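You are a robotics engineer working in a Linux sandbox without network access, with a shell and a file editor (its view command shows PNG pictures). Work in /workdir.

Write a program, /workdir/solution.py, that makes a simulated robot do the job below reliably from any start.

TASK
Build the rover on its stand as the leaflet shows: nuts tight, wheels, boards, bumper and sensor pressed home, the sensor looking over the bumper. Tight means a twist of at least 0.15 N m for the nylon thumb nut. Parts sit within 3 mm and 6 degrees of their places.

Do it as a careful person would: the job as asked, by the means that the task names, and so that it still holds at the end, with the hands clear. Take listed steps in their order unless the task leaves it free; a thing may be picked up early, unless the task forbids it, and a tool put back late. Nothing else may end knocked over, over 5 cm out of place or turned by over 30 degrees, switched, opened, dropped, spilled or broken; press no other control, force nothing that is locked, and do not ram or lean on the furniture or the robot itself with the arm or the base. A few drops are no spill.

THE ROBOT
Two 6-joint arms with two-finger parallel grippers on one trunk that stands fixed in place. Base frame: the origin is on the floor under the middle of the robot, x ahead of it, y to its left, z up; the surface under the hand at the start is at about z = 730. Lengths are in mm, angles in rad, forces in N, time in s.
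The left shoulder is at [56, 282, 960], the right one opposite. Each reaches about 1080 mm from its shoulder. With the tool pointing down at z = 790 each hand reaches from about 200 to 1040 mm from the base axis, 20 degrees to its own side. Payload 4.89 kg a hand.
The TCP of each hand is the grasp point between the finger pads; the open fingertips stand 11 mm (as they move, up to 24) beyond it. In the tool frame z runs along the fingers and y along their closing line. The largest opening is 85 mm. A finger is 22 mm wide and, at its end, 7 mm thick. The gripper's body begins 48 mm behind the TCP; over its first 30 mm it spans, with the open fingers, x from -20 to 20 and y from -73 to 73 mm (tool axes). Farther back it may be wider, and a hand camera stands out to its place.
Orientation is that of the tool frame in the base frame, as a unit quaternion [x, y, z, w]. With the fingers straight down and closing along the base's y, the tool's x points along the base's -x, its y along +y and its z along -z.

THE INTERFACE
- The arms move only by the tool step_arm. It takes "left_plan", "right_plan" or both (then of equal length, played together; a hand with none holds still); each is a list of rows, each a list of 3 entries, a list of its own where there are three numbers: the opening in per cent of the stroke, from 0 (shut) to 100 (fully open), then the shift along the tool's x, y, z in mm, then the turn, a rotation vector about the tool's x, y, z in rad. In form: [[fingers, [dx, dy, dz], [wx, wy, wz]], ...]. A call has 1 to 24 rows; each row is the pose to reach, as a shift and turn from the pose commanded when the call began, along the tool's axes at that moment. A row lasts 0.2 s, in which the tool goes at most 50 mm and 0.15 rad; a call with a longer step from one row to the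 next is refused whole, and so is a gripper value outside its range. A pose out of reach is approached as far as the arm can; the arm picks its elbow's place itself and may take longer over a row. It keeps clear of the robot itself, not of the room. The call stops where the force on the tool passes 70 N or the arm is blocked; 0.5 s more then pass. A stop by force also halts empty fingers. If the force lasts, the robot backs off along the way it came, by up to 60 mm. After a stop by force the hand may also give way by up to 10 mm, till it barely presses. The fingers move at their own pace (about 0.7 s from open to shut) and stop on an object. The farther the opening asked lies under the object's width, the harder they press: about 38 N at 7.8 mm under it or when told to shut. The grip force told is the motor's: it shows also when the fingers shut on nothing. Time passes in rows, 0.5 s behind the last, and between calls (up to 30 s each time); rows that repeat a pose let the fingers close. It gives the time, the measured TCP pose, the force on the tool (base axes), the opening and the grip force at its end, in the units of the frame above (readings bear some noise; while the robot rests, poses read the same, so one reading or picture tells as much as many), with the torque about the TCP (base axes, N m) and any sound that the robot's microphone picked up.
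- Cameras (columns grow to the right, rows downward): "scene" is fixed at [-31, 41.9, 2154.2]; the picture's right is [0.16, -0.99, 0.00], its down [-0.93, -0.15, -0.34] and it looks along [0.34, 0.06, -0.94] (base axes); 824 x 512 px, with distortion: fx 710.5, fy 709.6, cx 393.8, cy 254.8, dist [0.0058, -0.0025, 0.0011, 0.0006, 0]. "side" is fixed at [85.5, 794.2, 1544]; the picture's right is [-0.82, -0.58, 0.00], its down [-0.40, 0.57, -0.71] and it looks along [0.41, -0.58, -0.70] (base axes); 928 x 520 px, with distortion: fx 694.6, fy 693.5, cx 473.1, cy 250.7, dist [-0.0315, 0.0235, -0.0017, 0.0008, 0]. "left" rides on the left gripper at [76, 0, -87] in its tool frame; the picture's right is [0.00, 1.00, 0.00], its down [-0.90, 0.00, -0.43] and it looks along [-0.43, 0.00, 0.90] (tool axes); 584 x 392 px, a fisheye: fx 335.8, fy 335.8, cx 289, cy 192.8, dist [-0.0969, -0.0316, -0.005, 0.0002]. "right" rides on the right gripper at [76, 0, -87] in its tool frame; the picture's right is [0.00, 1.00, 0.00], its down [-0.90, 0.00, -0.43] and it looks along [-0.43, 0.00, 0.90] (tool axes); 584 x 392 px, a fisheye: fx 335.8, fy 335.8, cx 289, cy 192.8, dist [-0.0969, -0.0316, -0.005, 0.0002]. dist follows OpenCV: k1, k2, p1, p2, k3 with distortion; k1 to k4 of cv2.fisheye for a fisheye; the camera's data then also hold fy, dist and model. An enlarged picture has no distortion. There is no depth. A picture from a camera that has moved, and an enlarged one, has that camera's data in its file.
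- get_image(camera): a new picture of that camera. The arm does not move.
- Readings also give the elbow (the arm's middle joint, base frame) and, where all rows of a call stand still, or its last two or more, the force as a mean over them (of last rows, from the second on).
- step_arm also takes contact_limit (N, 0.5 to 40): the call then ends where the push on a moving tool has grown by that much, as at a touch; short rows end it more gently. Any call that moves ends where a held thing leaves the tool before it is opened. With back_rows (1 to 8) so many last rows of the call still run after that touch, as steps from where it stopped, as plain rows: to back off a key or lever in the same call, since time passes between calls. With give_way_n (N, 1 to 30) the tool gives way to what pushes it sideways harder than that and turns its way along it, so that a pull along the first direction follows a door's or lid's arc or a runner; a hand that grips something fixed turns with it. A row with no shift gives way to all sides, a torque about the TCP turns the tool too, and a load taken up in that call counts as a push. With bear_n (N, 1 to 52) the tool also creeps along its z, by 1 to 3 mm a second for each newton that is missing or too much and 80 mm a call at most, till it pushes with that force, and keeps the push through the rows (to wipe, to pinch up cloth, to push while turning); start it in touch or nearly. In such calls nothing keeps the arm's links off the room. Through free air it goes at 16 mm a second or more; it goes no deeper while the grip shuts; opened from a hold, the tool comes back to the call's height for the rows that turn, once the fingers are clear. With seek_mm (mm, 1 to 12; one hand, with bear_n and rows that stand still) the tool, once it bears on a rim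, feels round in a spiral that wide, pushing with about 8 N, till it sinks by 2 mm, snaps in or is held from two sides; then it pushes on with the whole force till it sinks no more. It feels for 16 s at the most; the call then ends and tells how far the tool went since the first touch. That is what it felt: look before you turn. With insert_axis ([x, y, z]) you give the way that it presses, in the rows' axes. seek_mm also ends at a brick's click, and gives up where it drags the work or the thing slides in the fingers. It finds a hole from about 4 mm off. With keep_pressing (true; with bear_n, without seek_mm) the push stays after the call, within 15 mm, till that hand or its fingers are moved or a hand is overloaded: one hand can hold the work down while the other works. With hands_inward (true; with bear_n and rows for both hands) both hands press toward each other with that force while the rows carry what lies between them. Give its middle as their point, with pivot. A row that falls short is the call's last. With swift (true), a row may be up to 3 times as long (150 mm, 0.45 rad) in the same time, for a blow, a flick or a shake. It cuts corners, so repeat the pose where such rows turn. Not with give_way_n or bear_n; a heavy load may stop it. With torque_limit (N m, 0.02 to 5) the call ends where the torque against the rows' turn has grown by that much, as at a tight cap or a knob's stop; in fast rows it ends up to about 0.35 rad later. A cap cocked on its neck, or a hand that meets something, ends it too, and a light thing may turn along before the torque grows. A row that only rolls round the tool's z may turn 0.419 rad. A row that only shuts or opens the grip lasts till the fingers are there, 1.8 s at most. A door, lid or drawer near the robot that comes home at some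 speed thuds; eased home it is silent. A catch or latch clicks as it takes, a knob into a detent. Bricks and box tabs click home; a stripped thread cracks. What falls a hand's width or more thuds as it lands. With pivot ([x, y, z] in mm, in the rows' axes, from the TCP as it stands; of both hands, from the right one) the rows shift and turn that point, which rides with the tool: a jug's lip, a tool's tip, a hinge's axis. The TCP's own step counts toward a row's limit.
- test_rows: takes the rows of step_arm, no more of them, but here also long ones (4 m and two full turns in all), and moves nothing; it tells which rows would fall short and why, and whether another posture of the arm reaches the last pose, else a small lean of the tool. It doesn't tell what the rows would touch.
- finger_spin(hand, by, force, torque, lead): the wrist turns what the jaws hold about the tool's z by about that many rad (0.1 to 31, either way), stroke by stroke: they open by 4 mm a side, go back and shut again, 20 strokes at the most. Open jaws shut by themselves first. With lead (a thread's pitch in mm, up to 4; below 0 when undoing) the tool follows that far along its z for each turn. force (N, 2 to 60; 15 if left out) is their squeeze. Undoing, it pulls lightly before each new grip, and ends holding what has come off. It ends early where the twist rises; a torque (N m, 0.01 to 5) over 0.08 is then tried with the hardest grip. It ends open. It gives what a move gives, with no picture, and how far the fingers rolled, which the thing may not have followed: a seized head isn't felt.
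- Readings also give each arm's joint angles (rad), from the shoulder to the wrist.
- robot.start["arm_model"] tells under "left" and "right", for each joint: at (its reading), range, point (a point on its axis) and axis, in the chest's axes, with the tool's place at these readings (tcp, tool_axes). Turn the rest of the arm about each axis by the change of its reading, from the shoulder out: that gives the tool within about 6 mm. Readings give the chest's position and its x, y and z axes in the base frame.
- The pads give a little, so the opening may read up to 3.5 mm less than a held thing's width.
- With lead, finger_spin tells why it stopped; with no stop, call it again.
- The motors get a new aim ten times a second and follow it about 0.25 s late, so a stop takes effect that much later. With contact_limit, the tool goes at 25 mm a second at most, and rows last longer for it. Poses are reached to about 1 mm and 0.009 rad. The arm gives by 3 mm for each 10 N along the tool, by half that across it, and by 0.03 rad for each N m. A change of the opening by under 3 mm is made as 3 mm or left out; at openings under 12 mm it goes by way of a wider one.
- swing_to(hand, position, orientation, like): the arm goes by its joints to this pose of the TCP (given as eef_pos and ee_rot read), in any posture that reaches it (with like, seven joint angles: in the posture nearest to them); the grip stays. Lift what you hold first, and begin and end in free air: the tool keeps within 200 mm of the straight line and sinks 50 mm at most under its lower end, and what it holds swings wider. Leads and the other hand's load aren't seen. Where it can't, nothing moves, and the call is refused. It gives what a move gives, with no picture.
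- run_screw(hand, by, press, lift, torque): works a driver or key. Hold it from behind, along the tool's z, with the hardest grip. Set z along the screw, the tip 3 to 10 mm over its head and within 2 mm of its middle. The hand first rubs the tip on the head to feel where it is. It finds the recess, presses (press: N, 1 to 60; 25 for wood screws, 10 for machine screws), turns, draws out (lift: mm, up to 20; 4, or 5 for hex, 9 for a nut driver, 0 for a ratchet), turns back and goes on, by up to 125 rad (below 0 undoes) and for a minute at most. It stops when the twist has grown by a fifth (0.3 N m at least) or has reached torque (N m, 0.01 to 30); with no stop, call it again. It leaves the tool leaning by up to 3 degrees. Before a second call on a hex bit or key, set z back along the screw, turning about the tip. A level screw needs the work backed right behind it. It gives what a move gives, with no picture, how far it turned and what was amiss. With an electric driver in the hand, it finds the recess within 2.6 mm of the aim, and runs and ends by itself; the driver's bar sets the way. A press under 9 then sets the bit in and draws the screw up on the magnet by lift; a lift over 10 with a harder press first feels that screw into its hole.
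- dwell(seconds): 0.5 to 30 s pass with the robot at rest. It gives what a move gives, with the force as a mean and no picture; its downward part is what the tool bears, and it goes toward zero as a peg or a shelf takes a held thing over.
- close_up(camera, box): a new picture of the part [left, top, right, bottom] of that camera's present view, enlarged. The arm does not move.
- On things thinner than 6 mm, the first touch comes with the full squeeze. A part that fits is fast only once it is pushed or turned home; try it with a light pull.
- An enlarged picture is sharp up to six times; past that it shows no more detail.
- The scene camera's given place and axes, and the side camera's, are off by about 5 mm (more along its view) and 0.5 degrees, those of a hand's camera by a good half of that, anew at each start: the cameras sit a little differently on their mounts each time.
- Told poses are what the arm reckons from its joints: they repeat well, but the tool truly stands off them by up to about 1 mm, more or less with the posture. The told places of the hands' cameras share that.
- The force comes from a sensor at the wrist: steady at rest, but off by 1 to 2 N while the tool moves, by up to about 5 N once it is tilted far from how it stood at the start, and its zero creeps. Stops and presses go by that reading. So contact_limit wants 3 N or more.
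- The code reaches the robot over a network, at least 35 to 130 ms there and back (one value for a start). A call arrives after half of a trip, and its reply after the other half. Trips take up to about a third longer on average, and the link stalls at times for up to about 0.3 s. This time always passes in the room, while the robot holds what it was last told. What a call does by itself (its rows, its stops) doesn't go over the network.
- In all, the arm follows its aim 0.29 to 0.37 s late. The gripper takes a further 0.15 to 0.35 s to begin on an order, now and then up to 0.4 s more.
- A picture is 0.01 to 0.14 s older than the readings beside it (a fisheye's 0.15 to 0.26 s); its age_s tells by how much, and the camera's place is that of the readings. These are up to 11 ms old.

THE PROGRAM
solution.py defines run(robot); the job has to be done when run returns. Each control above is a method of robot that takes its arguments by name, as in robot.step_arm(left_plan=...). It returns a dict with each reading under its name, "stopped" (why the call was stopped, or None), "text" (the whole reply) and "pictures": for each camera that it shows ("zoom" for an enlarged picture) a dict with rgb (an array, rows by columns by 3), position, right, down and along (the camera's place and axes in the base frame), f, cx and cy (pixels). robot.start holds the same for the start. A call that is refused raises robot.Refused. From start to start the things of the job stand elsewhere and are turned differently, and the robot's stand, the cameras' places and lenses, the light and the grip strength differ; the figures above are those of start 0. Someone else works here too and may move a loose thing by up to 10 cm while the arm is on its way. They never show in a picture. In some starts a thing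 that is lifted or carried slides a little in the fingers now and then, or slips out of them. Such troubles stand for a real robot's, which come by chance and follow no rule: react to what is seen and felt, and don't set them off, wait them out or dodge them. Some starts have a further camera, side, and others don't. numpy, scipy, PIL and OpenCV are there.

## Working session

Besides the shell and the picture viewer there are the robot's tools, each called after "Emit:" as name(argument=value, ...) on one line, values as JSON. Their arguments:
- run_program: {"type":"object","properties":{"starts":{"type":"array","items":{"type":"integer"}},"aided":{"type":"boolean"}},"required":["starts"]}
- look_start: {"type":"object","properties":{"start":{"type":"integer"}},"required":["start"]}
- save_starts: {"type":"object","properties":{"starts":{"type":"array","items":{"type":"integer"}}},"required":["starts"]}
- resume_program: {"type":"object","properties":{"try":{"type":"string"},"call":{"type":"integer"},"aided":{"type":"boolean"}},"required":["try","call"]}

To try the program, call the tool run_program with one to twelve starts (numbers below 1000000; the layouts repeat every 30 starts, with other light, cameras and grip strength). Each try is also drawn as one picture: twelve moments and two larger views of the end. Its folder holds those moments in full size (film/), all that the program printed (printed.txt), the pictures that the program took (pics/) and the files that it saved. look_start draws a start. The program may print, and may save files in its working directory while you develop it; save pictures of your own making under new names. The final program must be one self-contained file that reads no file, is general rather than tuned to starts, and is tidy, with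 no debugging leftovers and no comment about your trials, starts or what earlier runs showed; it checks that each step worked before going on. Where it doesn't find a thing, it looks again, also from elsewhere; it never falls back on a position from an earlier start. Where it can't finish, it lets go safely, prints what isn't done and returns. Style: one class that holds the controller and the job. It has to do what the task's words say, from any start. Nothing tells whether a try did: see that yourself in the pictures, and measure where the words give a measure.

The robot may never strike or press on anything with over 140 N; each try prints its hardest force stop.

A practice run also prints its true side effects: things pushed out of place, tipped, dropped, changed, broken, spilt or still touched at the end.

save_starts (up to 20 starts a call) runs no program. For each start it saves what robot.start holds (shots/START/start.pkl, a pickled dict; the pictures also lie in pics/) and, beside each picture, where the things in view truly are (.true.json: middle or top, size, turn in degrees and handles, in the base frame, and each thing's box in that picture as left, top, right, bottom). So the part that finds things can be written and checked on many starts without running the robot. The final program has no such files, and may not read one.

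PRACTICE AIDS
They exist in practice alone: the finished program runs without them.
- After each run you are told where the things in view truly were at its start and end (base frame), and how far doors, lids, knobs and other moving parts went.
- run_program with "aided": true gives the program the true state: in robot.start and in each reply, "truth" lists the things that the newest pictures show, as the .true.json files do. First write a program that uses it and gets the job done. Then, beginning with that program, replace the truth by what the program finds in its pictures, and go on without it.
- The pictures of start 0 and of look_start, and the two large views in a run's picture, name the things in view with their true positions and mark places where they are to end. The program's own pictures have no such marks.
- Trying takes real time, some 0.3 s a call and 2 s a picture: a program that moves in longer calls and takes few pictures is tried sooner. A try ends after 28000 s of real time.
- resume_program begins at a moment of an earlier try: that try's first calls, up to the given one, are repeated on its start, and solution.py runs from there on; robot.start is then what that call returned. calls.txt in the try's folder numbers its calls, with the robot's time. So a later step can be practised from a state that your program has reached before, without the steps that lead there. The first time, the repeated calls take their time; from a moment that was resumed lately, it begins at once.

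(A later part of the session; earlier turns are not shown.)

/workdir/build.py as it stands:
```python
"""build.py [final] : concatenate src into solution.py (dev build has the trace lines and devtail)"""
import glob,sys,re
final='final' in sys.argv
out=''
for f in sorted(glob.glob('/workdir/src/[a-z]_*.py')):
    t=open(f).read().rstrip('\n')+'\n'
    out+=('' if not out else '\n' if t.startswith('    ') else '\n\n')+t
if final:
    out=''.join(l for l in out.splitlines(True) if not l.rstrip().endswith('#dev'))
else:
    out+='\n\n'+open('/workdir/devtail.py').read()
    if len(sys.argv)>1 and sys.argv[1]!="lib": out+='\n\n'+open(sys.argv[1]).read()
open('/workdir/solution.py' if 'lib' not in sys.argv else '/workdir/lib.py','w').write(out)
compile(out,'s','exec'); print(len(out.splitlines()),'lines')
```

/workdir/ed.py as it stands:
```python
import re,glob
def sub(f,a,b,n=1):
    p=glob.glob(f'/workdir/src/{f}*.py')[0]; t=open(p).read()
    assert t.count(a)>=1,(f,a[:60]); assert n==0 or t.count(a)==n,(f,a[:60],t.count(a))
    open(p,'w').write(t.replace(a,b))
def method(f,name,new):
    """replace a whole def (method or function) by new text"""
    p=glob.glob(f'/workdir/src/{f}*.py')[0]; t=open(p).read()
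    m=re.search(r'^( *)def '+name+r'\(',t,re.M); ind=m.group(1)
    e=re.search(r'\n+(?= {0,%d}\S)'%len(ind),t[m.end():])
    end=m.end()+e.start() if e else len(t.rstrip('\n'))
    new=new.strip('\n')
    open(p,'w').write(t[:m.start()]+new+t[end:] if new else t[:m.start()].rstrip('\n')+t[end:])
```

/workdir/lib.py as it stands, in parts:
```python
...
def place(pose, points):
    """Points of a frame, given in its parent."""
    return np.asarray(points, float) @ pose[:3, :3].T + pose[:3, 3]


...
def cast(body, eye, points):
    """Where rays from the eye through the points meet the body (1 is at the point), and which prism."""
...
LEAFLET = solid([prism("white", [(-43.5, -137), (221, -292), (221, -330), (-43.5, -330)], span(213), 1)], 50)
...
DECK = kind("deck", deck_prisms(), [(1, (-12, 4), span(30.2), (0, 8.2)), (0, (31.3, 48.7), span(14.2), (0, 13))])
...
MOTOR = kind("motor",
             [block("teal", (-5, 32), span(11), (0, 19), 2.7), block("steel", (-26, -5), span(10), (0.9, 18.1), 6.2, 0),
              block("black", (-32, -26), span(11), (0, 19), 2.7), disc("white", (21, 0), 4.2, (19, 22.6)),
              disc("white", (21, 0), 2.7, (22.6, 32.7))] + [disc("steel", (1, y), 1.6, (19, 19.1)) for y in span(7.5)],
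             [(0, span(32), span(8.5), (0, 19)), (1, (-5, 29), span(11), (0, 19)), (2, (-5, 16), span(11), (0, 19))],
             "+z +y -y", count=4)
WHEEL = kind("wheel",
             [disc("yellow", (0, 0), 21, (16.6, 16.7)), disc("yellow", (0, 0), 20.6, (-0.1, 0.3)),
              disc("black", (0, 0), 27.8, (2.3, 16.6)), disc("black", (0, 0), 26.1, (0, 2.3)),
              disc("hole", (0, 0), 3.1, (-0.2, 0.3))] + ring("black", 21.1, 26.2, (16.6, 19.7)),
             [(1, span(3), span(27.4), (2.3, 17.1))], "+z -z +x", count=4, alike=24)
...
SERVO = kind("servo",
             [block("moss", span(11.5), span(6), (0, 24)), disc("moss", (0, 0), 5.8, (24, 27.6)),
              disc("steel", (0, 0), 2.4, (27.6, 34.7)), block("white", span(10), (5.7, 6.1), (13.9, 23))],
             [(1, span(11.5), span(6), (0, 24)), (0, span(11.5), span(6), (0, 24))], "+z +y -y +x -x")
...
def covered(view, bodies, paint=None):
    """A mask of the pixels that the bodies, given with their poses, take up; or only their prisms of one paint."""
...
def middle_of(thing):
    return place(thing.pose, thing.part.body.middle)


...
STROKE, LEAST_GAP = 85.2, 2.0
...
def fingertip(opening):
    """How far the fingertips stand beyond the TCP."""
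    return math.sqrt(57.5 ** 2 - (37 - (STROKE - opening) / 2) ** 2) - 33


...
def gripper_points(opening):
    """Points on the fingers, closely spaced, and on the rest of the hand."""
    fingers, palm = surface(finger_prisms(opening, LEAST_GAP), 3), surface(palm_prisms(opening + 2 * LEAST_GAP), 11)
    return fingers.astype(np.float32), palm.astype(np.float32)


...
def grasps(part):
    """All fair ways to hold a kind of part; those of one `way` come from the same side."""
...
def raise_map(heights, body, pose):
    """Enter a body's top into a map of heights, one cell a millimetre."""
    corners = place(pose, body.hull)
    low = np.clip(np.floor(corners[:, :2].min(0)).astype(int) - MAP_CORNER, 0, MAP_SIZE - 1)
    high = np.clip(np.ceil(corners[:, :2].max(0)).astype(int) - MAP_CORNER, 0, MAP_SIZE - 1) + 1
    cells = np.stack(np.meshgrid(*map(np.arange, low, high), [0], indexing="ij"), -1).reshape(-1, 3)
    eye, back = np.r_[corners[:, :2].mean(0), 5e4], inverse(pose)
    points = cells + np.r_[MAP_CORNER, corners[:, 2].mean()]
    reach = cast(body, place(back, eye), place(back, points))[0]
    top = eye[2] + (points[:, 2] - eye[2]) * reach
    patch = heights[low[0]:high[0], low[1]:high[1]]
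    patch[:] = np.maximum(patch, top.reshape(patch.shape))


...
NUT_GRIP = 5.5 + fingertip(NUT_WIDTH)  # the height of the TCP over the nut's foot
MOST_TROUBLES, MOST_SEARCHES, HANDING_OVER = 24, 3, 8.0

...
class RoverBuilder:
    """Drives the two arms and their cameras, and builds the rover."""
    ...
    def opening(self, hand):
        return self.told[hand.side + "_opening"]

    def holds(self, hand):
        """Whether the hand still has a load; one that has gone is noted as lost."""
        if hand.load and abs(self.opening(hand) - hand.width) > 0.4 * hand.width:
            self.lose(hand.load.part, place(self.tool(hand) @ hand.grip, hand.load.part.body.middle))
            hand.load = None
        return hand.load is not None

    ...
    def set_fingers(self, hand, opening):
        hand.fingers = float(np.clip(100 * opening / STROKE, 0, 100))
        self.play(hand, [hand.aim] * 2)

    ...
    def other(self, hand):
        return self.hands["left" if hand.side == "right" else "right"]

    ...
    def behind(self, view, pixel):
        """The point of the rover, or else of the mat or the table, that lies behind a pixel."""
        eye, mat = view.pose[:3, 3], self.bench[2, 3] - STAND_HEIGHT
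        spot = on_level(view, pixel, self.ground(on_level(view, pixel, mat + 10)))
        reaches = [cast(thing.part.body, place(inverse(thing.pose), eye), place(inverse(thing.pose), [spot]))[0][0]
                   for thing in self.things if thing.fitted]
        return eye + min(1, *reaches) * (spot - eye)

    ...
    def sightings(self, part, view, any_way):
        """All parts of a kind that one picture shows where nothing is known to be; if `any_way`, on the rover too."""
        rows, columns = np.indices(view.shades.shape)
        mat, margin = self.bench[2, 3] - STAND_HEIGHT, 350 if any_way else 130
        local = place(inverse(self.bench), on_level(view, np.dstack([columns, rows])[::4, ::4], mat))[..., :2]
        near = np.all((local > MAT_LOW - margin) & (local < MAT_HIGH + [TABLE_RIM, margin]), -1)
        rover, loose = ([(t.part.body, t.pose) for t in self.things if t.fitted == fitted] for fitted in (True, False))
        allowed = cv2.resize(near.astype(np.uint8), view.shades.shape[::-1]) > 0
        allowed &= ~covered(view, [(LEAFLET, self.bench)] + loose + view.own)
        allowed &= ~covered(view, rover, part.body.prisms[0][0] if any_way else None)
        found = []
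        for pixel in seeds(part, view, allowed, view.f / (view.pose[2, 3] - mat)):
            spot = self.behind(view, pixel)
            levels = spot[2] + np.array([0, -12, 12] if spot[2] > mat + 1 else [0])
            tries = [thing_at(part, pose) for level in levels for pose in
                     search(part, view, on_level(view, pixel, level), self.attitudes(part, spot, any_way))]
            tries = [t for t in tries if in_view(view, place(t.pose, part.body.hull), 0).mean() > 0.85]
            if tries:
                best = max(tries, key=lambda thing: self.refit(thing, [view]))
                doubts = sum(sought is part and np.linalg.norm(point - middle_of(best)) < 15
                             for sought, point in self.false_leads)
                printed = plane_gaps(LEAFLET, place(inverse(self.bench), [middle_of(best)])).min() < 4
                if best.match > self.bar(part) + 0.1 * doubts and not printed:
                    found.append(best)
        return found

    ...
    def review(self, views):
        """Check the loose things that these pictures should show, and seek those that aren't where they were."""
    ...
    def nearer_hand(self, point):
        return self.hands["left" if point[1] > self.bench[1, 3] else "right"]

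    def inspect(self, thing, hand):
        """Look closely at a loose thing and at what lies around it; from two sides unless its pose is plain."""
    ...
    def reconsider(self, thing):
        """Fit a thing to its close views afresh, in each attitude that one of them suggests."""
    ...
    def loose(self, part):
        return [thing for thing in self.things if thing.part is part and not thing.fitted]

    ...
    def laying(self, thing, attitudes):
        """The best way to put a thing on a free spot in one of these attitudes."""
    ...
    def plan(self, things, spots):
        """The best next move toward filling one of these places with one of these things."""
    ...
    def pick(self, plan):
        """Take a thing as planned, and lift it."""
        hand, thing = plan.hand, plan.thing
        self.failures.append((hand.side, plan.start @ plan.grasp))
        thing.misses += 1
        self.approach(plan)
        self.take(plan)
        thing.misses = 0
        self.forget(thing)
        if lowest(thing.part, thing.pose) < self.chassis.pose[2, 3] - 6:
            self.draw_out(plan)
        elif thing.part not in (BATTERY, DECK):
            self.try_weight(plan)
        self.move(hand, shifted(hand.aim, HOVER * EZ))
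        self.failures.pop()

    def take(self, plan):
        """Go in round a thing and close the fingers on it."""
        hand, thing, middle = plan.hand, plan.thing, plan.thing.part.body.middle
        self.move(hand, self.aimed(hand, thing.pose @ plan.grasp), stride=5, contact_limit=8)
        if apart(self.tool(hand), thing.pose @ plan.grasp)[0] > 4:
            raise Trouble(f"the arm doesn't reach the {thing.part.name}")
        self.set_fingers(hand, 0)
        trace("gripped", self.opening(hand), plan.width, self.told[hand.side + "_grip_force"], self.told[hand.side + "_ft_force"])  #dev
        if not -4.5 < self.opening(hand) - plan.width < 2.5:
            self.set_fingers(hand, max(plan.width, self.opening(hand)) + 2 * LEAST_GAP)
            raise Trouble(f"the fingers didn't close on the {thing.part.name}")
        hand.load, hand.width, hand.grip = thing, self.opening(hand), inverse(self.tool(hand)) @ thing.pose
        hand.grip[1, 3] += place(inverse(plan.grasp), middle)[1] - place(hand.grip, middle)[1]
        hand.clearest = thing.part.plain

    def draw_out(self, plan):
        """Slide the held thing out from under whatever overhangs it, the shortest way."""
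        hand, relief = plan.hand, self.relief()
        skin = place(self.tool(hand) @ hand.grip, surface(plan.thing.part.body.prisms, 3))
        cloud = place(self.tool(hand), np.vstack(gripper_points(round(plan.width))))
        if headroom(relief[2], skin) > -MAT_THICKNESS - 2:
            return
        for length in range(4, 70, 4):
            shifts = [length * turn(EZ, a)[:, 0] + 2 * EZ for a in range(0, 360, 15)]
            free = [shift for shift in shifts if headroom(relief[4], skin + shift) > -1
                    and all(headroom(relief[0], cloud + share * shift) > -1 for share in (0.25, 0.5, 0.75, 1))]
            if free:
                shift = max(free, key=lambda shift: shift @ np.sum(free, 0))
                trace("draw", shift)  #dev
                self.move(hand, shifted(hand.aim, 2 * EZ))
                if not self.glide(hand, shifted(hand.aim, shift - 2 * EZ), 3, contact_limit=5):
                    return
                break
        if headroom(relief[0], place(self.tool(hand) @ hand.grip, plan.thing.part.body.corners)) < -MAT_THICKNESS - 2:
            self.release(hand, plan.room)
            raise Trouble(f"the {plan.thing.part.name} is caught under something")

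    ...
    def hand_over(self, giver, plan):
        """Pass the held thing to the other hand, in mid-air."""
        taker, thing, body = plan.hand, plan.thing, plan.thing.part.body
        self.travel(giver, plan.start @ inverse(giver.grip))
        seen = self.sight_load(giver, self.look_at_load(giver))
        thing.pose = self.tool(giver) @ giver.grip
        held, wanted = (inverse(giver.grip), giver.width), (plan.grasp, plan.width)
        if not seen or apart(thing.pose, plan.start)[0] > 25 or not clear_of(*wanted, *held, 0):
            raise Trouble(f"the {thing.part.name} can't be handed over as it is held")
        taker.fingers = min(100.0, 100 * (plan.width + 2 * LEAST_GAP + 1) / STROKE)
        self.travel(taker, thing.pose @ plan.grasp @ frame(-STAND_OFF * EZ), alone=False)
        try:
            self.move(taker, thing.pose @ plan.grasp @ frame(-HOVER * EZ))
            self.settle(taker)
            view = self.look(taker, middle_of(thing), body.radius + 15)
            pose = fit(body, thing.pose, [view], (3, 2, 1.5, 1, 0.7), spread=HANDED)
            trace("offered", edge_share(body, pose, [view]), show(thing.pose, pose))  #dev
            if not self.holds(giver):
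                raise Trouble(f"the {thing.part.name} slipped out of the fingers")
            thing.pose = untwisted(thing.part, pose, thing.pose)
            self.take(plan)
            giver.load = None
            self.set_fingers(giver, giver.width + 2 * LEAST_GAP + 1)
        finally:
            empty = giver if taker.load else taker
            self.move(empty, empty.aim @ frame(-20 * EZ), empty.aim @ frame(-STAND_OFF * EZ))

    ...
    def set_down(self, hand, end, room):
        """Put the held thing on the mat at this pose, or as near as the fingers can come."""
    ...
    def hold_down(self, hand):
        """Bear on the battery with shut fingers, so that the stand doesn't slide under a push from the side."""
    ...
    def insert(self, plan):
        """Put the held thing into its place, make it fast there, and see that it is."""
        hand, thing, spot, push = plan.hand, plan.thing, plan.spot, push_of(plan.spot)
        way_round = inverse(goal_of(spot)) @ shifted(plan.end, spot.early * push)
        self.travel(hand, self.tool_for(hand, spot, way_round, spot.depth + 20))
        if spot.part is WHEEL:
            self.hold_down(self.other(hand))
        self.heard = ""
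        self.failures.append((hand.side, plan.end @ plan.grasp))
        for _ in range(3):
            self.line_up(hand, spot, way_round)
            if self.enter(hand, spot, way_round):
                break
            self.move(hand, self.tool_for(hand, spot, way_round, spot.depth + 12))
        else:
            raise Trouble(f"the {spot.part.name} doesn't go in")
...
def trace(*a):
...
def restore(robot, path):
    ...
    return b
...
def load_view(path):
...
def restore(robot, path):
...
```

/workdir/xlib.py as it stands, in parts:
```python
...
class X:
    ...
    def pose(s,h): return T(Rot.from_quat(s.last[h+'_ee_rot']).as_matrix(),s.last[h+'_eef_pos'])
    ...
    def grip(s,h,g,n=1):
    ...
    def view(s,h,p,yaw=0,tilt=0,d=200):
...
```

View /workdir/v/a.png

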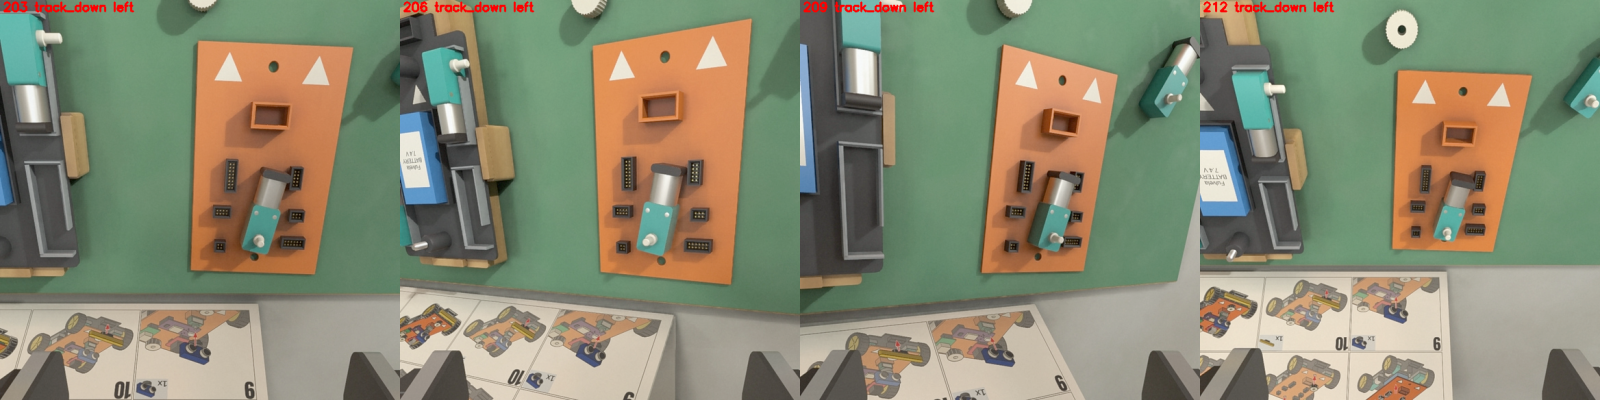

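```bash
cd /workdir && python3 - <<'EOF'
from ed import *
sub('i','''        """The point of the rover, or else of the mat or the table, that lies behind a pixel."""''','''        """The point of a known thing, or else of the mat or the table, that lies behind a pixel."""''')
sub('i','''                   for thing in self.things if thing.fitted]
        return eye''','''                   for thing in self.things]
        return eye''')
sub('i','''        """All parts of a kind that one picture shows where nothing is known to be; if `any_way`, on the rover too."""
''','''        """All parts of a kind that one picture shows where nothing is known to be.

        If `any_way`, they may lie on the rover or the deck too and, once long sought in vain, on any other part.
        """
''')
sub('i','''        rover, loose = ([(t.part.body, t.pose) for t in self.things if t.fitted == fitted] for fitted in (True, False))
''','''        bearers, others = [], [(LEAFLET, self.bench)] + view.own
        for thing in self.things:
            may_bear = any_way and (thing.fitted or thing.part is DECK or part.name in self.faint)
            (bearers if may_bear else others).append((thing.part.body, thing.pose))
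''')
sub('i','''        allowed &= ~covered(view, [(LEAFLET, self.bench)] + loose + view.own)
        allowed &= ~covered(view, rover, part.body.prisms[0][0] if any_way else None)
''','''        allowed &= ~covered(view, others) & ~covered(view, bearers, part.body.prisms[0][0])
''')
EOF
python3 build.py lib && cat > t51.py <<'EOF'
exec(open('/workdir/lib.py').read())
D='/workdir/runs/037_start71/'
for n in (203,206,209,212):
    b=restore(None,D+'ck/0200.pkl'); b.review([load_view(D+f'views/{n:04d}.pkl')])
t=b.things[-1]; t.views=[load_view(D+f'views/{n:04d}.pkl') for n in (206,209)]; b.reconsider(t); print(middle_of(t))
p=b.plan([t],[s for s in b.steps[1] if not s.done]); print(p.cost,p.width,bool(p.spot),p.room,(p.start@p.grasp)[:3,2])
import tracemalloc; tracemalloc.start()
b=restore(None,'/workdir/runs/037_start70/ck/0123.pkl')
for name in ('relief','holding','shifting','free_spots','fittings'):
    def wrap(f,name):
        def g(*a,**k):
            base=tracemalloc.get_traced_memory()[0]; tracemalloc.reset_peak(); r=f(*a,**k); c,p=tracemalloc.get_traced_memory(); PEAK[name]=max(PEAK.get(name,0),(p-base)>>20); return r
        return g
    setattr(RoverBuilder,name,wrap(getattr(RoverBuilder,name),name))
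PEAK={}
for name in ('posture','cloud_headroom','raise_map'): globals()[name]=wrap(globals()[name],name)
b.plan(b.loose(MOTOR),[s for s in b.steps[1] if not s.done]); print(PEAK, tracemalloc.get_traced_memory()[0]>>20, len(grasps(MOTOR).costs), [len(x) for x in gripper_points(64)])
EOF
python3 t51.py; grep -n "def cast" -A22 src/a_geom.py
```

```text
2557 lines
[200 420] found motor 0.70 [589.04 192.52 758.12] up [0. 0. 1.]
[200 420] found motor 0.71 [588.86 191.24 758.12] up [ 0. -0.  1.]
[200 420] found motor 0.62 [588.86 193.78 758.12] up [-0.  0.  1.]
[200 420] found motor 0.60 [590.16 192.46 758.12] up [0. 0. 1.]
[200 420] reconsider motor [0.6  0.3  0.06 0.6  0.42 0.6  0.41 0.4  0.23] [ 198.  -16. -133.  199.   62.  198.   59.   53.  -38.] [-1.43 -0.39  2.56  0.19 -0.51  0.2 ] tilt 0.54
[588.58 192.01 760.69]
3.1489727757829424 64.0 False 4.0 [ 0.12  0.49 -0.86]
{'raise_map': 168, 'relief': 43, 'posture': 1, 'cloud_headroom': 5, 'holding': 38, 'fittings': 45} 70 7710 [1508, 1334]
163:def cast(body, eye, points):
164-    """Where rays from the eye through the points meet the body (1 is at the point), and which prism."""
165-    slope = ((points - eye) @ body.normals.T).astype(np.float32)
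166-    slope[slope == 0] = 1e-9
167-    reach = (body.offsets - body.normals @ eye).astype(np.float32) / slope
168-    enter = np.maximum.reduceat(np.where(slope < 0, reach, -np.inf), body.first, axis=1)
169-    leave = np.minimum.reduceat(np.where(slope > 0, reach, np.inf), body.first, axis=1)
170-    enter[(enter > leave) | (enter < 0)] = np.inf
171-    return enter.min(1), enter.argmin(1)
172-
173-
174-def surface(prisms, spacing):
175-    """Points all over the faces of the prisms."""
176-    def shares(length):
177-        return np.linspace(0, 1, int(np.ceil(length / spacing)) + 1)[:, None, None]
178-
179-    points = []
180-    for _, (low, high) in prisms:
181-        rim = np.vstack([p + shares(np.linalg.norm(q - p))[:-1, 0] * (q - p) for p, q in zip(low, np.roll(low, -1, 0))])
182-        up, inward = high[0] - low[0], low.mean(0) - rim
183-        cap = rim + shares(np.linalg.norm(inward, axis=1).max()) * inward
184-        points += [rim + shares(np.linalg.norm(up)) * up, cap, cap + up]
185-    points = np.vstack([p.reshape(-1, 3) for p in points])
```

```bash
cd /workdir && python3 - <<'EOF'
from ed import *
sub('f','''    reach = cast(body, place(back, eye), place(back, points))[0]
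''','''    reach = np.concatenate([cast(body, place(back, eye), place(back, chunk))[0]
                            for chunk in np.array_split(points, len(points) // 2000 + 1)])
''')
sub('g','''        if hand.load and abs(self.opening(hand) - hand.width) > 0.4 * hand.width:
''','''        slack = self.told[hand.side + "_grip_force"] < 3
        if hand.load and (slack or abs(self.opening(hand) - hand.width) > 0.4 * hand.width):
''')
sub('g','''MOST_TROUBLES, MOST_SEARCHES''','''CARRYING_SQUEEZE = 3.5  # mm under a thing's width, for less than half of the full force
MOST_TROUBLES, MOST_SEARCHES''')
sub('k','''        self.take(plan)
        thing.misses = 0
''','''        self.take(plan)
        self.ease_grip(hand)
        thing.misses = 0
''')
sub('k','''    def draw_out(self, plan):''','''    def ease_grip(self, hand):
        """Hold the load no harder than carrying it takes: a light part would shoot out of a firm grip."""
        self.set_fingers(hand, hand.width - CARRYING_SQUEEZE)
        trace("eased", self.opening(hand), self.told[hand.side + "_grip_force"])  #dev

    def draw_out(self, plan):''')
sub('k','''            self.set_fingers(giver, giver.width + 2 * LEAST_GAP + 1)
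''','''            self.set_fingers(giver, giver.width + 2 * LEAST_GAP + 1)
            self.ease_grip(taker)
''')
sub('k','''        if spot.part is WHEEL:
            self.hold_down(self.other(hand))
''','''        self.set_fingers(hand, 0)
        if spot.part is WHEEL:
            self.hold_down(self.other(hand))
''')
EOF
cat > x12.py <<'EOF'
def run(robot):
    b = restore(robot, '/workdir/runs/030_start41/ck/0077.pkl')
    if FIRM: RoverBuilder.ease_grip = lambda s, h: None
    t = b.loose(WHAT)[0]; b.inspect(t, b.nearer_hand(middle_of(t)))
    plan = b.laying(t, [t.pose[:3, :3]])
    print('at', middle_of(t), t.pose[2, :3], plan.width, place(plan.grasp, (0, 0, fingertip(plan.width))))
    try:
        b.pick(plan); print('lifted', b.opening(plan.hand), b.told[plan.hand.side + '_grip_force']); b.set_down(plan.hand, plan.end, plan.end_room)
    except Trouble as e: print(e)
    print(b.heard, b.opening(plan.hand), b.told[plan.hand.side + '_grip_force']); robot.dwell(seconds=2)
FIRM, WHAT = True, SERVO
EOF
ls runs/030_start41/ck | head -3; python3 build.py x12.py
```

```text
0077.pkl
0087.pkl
0090.pkl
2581 lines
```

Emit:
resume_program(try="030_start41", call=77)

```text
start 41: the program ran to its end; ended at 181 s after 26 calls; force stops 0; side effects: none; picture: runs/038_start41/film.png
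truly, at the start (base frame, mm): battery pack middle [624.0, -171.0, 751.0], turned 0.0 degrees; gear motor middle [470.0, 303.0, 757.0], turned 152.0 degrees; gear motor middle [328.0, 310.0, 754.0], turned 124.0 degrees; gear motor middle [504.0, 419.0, 752.0], turned 95.0 degrees; gear motor middle [422.0, 408.0, 752.0], turned -60.0 degrees; top deck middle [558.0, 190.0, 749.0], turned -92.0 degrees; head servo middle [383.0, 169.0, 758.0], turned 130.0 degrees; rover wheel middle [384.0, -160.0, 751.0], turned 120.0 degrees; rover wheel middle [369.0, -335.0, 751.0], turned -67.0 degrees; rover wheel middle [520.0, -256.0, 751.0], turned -104.0 degrees; rover wheel middle [516.0, -332.0, 751.0], turned -90.0 degrees; nylon thumb nut middle [379.0, 249.0, 748.0], turned -30.0 degrees; nylon thumb nut middle [442.0, 141.0, 748.0], turned 158.0 degrees; drive controller middle [489.0, -166.0, 748.0], turned -82.0 degrees; motor driver board middle [590.0, -274.0, 752.0], turned 3.0 degrees; remote receiver middle [665.0, -277.0, 745.0], turned 102.0 degrees
truly, at the end (base frame, mm): battery pack middle [624.0, -171.0, 751.0], turned 0.0 degrees; gear motor middle [470.0, 303.0, 757.0], turned 152.0 degrees; gear motor middle [328.0, 310.0, 754.0], turned 124.0 degrees; gear motor middle [504.0, 419.0, 752.0], turned 95.0 degrees; gear motor middle [422.0, 408.0, 752.0], turned -60.0 degrees; top deck middle [558.0, 190.0, 749.0], turned -92.0 degrees; head servo middle [572.0, 316.0, 758.0], turned 130.0 degrees; rover wheel middle [384.0, -160.0, 751.0], turned 120.0 degrees; rover wheel middle [369.0, -335.0, 751.0], turned -67.0 degrees; rover wheel middle [520.0, -256.0, 751.0], turned -104.0 degrees; rover wheel middle [516.0, -332.0, 751.0], turned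 -90.0 degrees; nylon thumb nut middle [379.0, 249.0, 748.0], turned -30.0 degrees; nylon thumb nut middle [442.0, 141.0, 748.0], turned 158.0 degrees; drive controller middle [489.0, -166.0, 748.0], turned -82.0 degrees; motor driver board middle [590.0, -274.0, 752.0], turned 3.0 degrees; remote receiver middle [665.0, -277.0, 745.0], turned 102.0 degrees
at [383.36 168.61 758.62] [ 0. -0.  1.] 12.0 [-1.92  0.    4.82]
lifted 12.1 42.8
 23.6 0.1
```

```bash
cd /workdir && ls runs/037_start72/ck | head -2 && sed -i "s#030_start41/ck/0077#037_start72/ck/0077#; s#    print('at', middle_of#    if WHAT is SERVO: plan.grasp = shifted(plan.grasp, (0, 0, 15.5) - place(plan.grasp, (0, 0, fingertip(plan.width))))\n    print('at', middle_of#" x12.py && python3 build.py x12.py
```

```text
0078.pkl
0103.pkl
2582 lines
```

Emit:
resume_program(try="037_start72", call=77)

```text
start 72: the program crashed; ended at 162 s after 0 calls; force stops 0; side effects: none; picture: runs/039_start72/film.png
truly, at the start (base frame, mm): battery pack middle [532.0, -249.0, 751.0], turned 2.0 degrees; gear motor middle [593.0, 312.0, 753.0], turned 67.0 degrees; gear motor middle [776.0, 309.0, 753.0], turned 79.0 degrees; gear motor middle [692.0, 283.0, 757.0], turned -178.0 degrees; gear motor middle [498.0, 197.0, 757.0], turned -8.0 degrees; top deck middle [708.0, 90.0, 749.0], turned -92.0 degrees; head servo middle [510.0, -15.0, 758.0], turned 42.0 degrees; rover wheel middle [574.0, -340.0, 751.0], turned -90.0 degrees; rover wheel middle [532.0, -445.0, 751.0], turned -122.0 degrees; rover wheel middle [748.0, -359.0, 751.0], turned 107.0 degrees; rover wheel middle [836.0, -408.0, 747.0], turned -1.0 degrees; nylon thumb nut middle [833.0, 212.0, 741.0], turned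 91.0 degrees; nylon thumb nut middle [636.0, -15.0, 748.0], turned 5.0 degrees; drive controller middle [654.0, -421.0, 748.0], turned -124.0 degrees; motor driver board middle [738.0, -433.0, 752.0], turned -54.0 degrees; remote receiver middle [629.0, -237.0, 750.0], turned 131.0 degrees
truly, at the end (base frame, mm): battery pack middle [532.0, -249.0, 751.0], turned 2.0 degrees; gear motor middle [593.0, 312.0, 753.0], turned 67.0 degrees; gear motor middle [776.0, 309.0, 753.0], turned 79.0 degrees; gear motor middle [692.0, 283.0, 757.0], turned -178.0 degrees; gear motor middle [498.0, 197.0, 757.0], turned -8.0 degrees; top deck middle [708.0, 90.0, 749.0], turned -92.0 degrees; head servo middle [510.0, -15.0, 758.0], turned 42.0 degrees; rover wheel middle [574.0, -340.0, 751.0], turned -90.0 degrees; rover wheel middle [532.0, -445.0, 751.0], turned -122.0 degrees; rover wheel middle [748.0, -359.0, 751.0], turned 107.0 degrees; rover wheel middle [836.0, -408.0, 747.0], turned -1.0 degrees; nylon thumb nut middle [833.0, 212.0, 741.0], turned 91.0 degrees; nylon thumb nut middle [636.0, -15.0, 748.0], turned 5.0 degrees; drive controller middle [654.0, -421.0, 748.0], turned -124.0 degrees; motor driver board middle [738.0, -433.0, 752.0], turned -54.0 degrees; remote receiver middle [629.0, -237.0, 750.0], turned 131.0 degrees
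Traceback (most recent call last):
  File "solution.py", line 2572, in run
    b = restore(robot, '/workdir/runs/037_start72/ck/0077.pkl')
  File "solution.py", line 2562, in restore
    b = _restore(robot, path)
  File "solution.py", line 2535, in restore
    b.__dict__.update(Unpick(open(path, 'rb')).load()); DEV.calls = b.calls; DEV.n = b.n; DEV.b = b
                             ~~~~^^^^^^^^^^^^
FileNotFoundError: [Errno 2] No such file or directory: '/workdir/runs/037_start72/ck/0077.pkl'
```

```bash
cd /workdir && cat x12.py && ls 037_start72/ck | head -5 2>/dev/null; ls; wc -l src/*
```

```text
def run(robot):
    b = restore(robot, '/workdir/runs/037_start72/ck/0077.pkl')
    if FIRM: RoverBuilder.ease_grip = lambda s, h: None
    t = b.loose(WHAT)[0]; b.inspect(t, b.nearer_hand(middle_of(t)))
    plan = b.laying(t, [t.pose[:3, :3]])
    if WHAT is SERVO: plan.grasp = shifted(plan.grasp, (0, 0, 15.5) - place(plan.grasp, (0, 0, fingertip(plan.width))))
    print('at', middle_of(t), t.pose[2, :3], plan.width, place(plan.grasp, (0, 0, fingertip(plan.width))))
    try:
        b.pick(plan); print('lifted', b.opening(plan.hand), b.told[plan.hand.side + '_grip_force']); b.set_down(plan.hand, plan.end, plan.end_room)
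    except Trouble as e: print(e)
    print(b.heard, b.opening(plan.hand), b.told[plan.hand.side + '_grip_force']); robot.dwell(seconds=2)
FIRM, WHAT = True, SERVO
P_chassis.pkl
P_deck.pkl
__pycache__
bg.pkl
boot.py
build.py
cases.pkl
colours.pkl
core.py
devfit.py
devmodels.py
devtail.py
devtruth.py
dv.py
e1.py
e30.py
e31.py
e32.py
e33.py
e34.py
e40.py
e41.py
e50.py
e51.py
e52.py
e53.py
e54.py
e55.py
ed.py
he0.pkl
he1.pkl
lib.py
mont.py
o1.txt
o2.txt
pics
runs
shots
solution.py
src
src_018
src_019
src_024
src_026
src_028
src_030
src_032
src_old
start0
survey0.py
sv.py
t1.py
t10.py
t11.py
t12.py
t2.py
t20.py
t21.py
t22.py
t23.py
t24.py
t25.py
t26.py
t27.py
t28.py
t29.py
t3.py
t30.py
t31.py
t32.py
t33.py
t34.py
t35.py
t36.py
t37.py
t38.py
t4.py
t40.py
t41.py
t42.py
t43.py
t44.py
t45.py
t46.py
t47.py
t48.py
t49.py
t5.py
t50.py
t51.py
t6.py
t7.py
t8.py
t9.py
unused.py
v
x1.py
x10.py
x11.py
x12.py
x2.py
x3.py
x4.py
x5.py
x6.py
x7.py
x8.py
x9.py
xdrop.py
xlib.py
xside.py
   186 src/a_geom.py
   129 src/b_parts.py
   182 src/c_edges.py
   248 src/d_find.py
   105 src/e_arm.py
   173 src/f_grasp.py
   204 src/g_arms.py
   197 src/h_look.py
   227 src/i_scan.py
   166 src/j_plan.py
   429 src/k_handle.py
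   237 src/l_job.py
  2483 totalls: cannot access '037_start72/ck': No such file or directory
```

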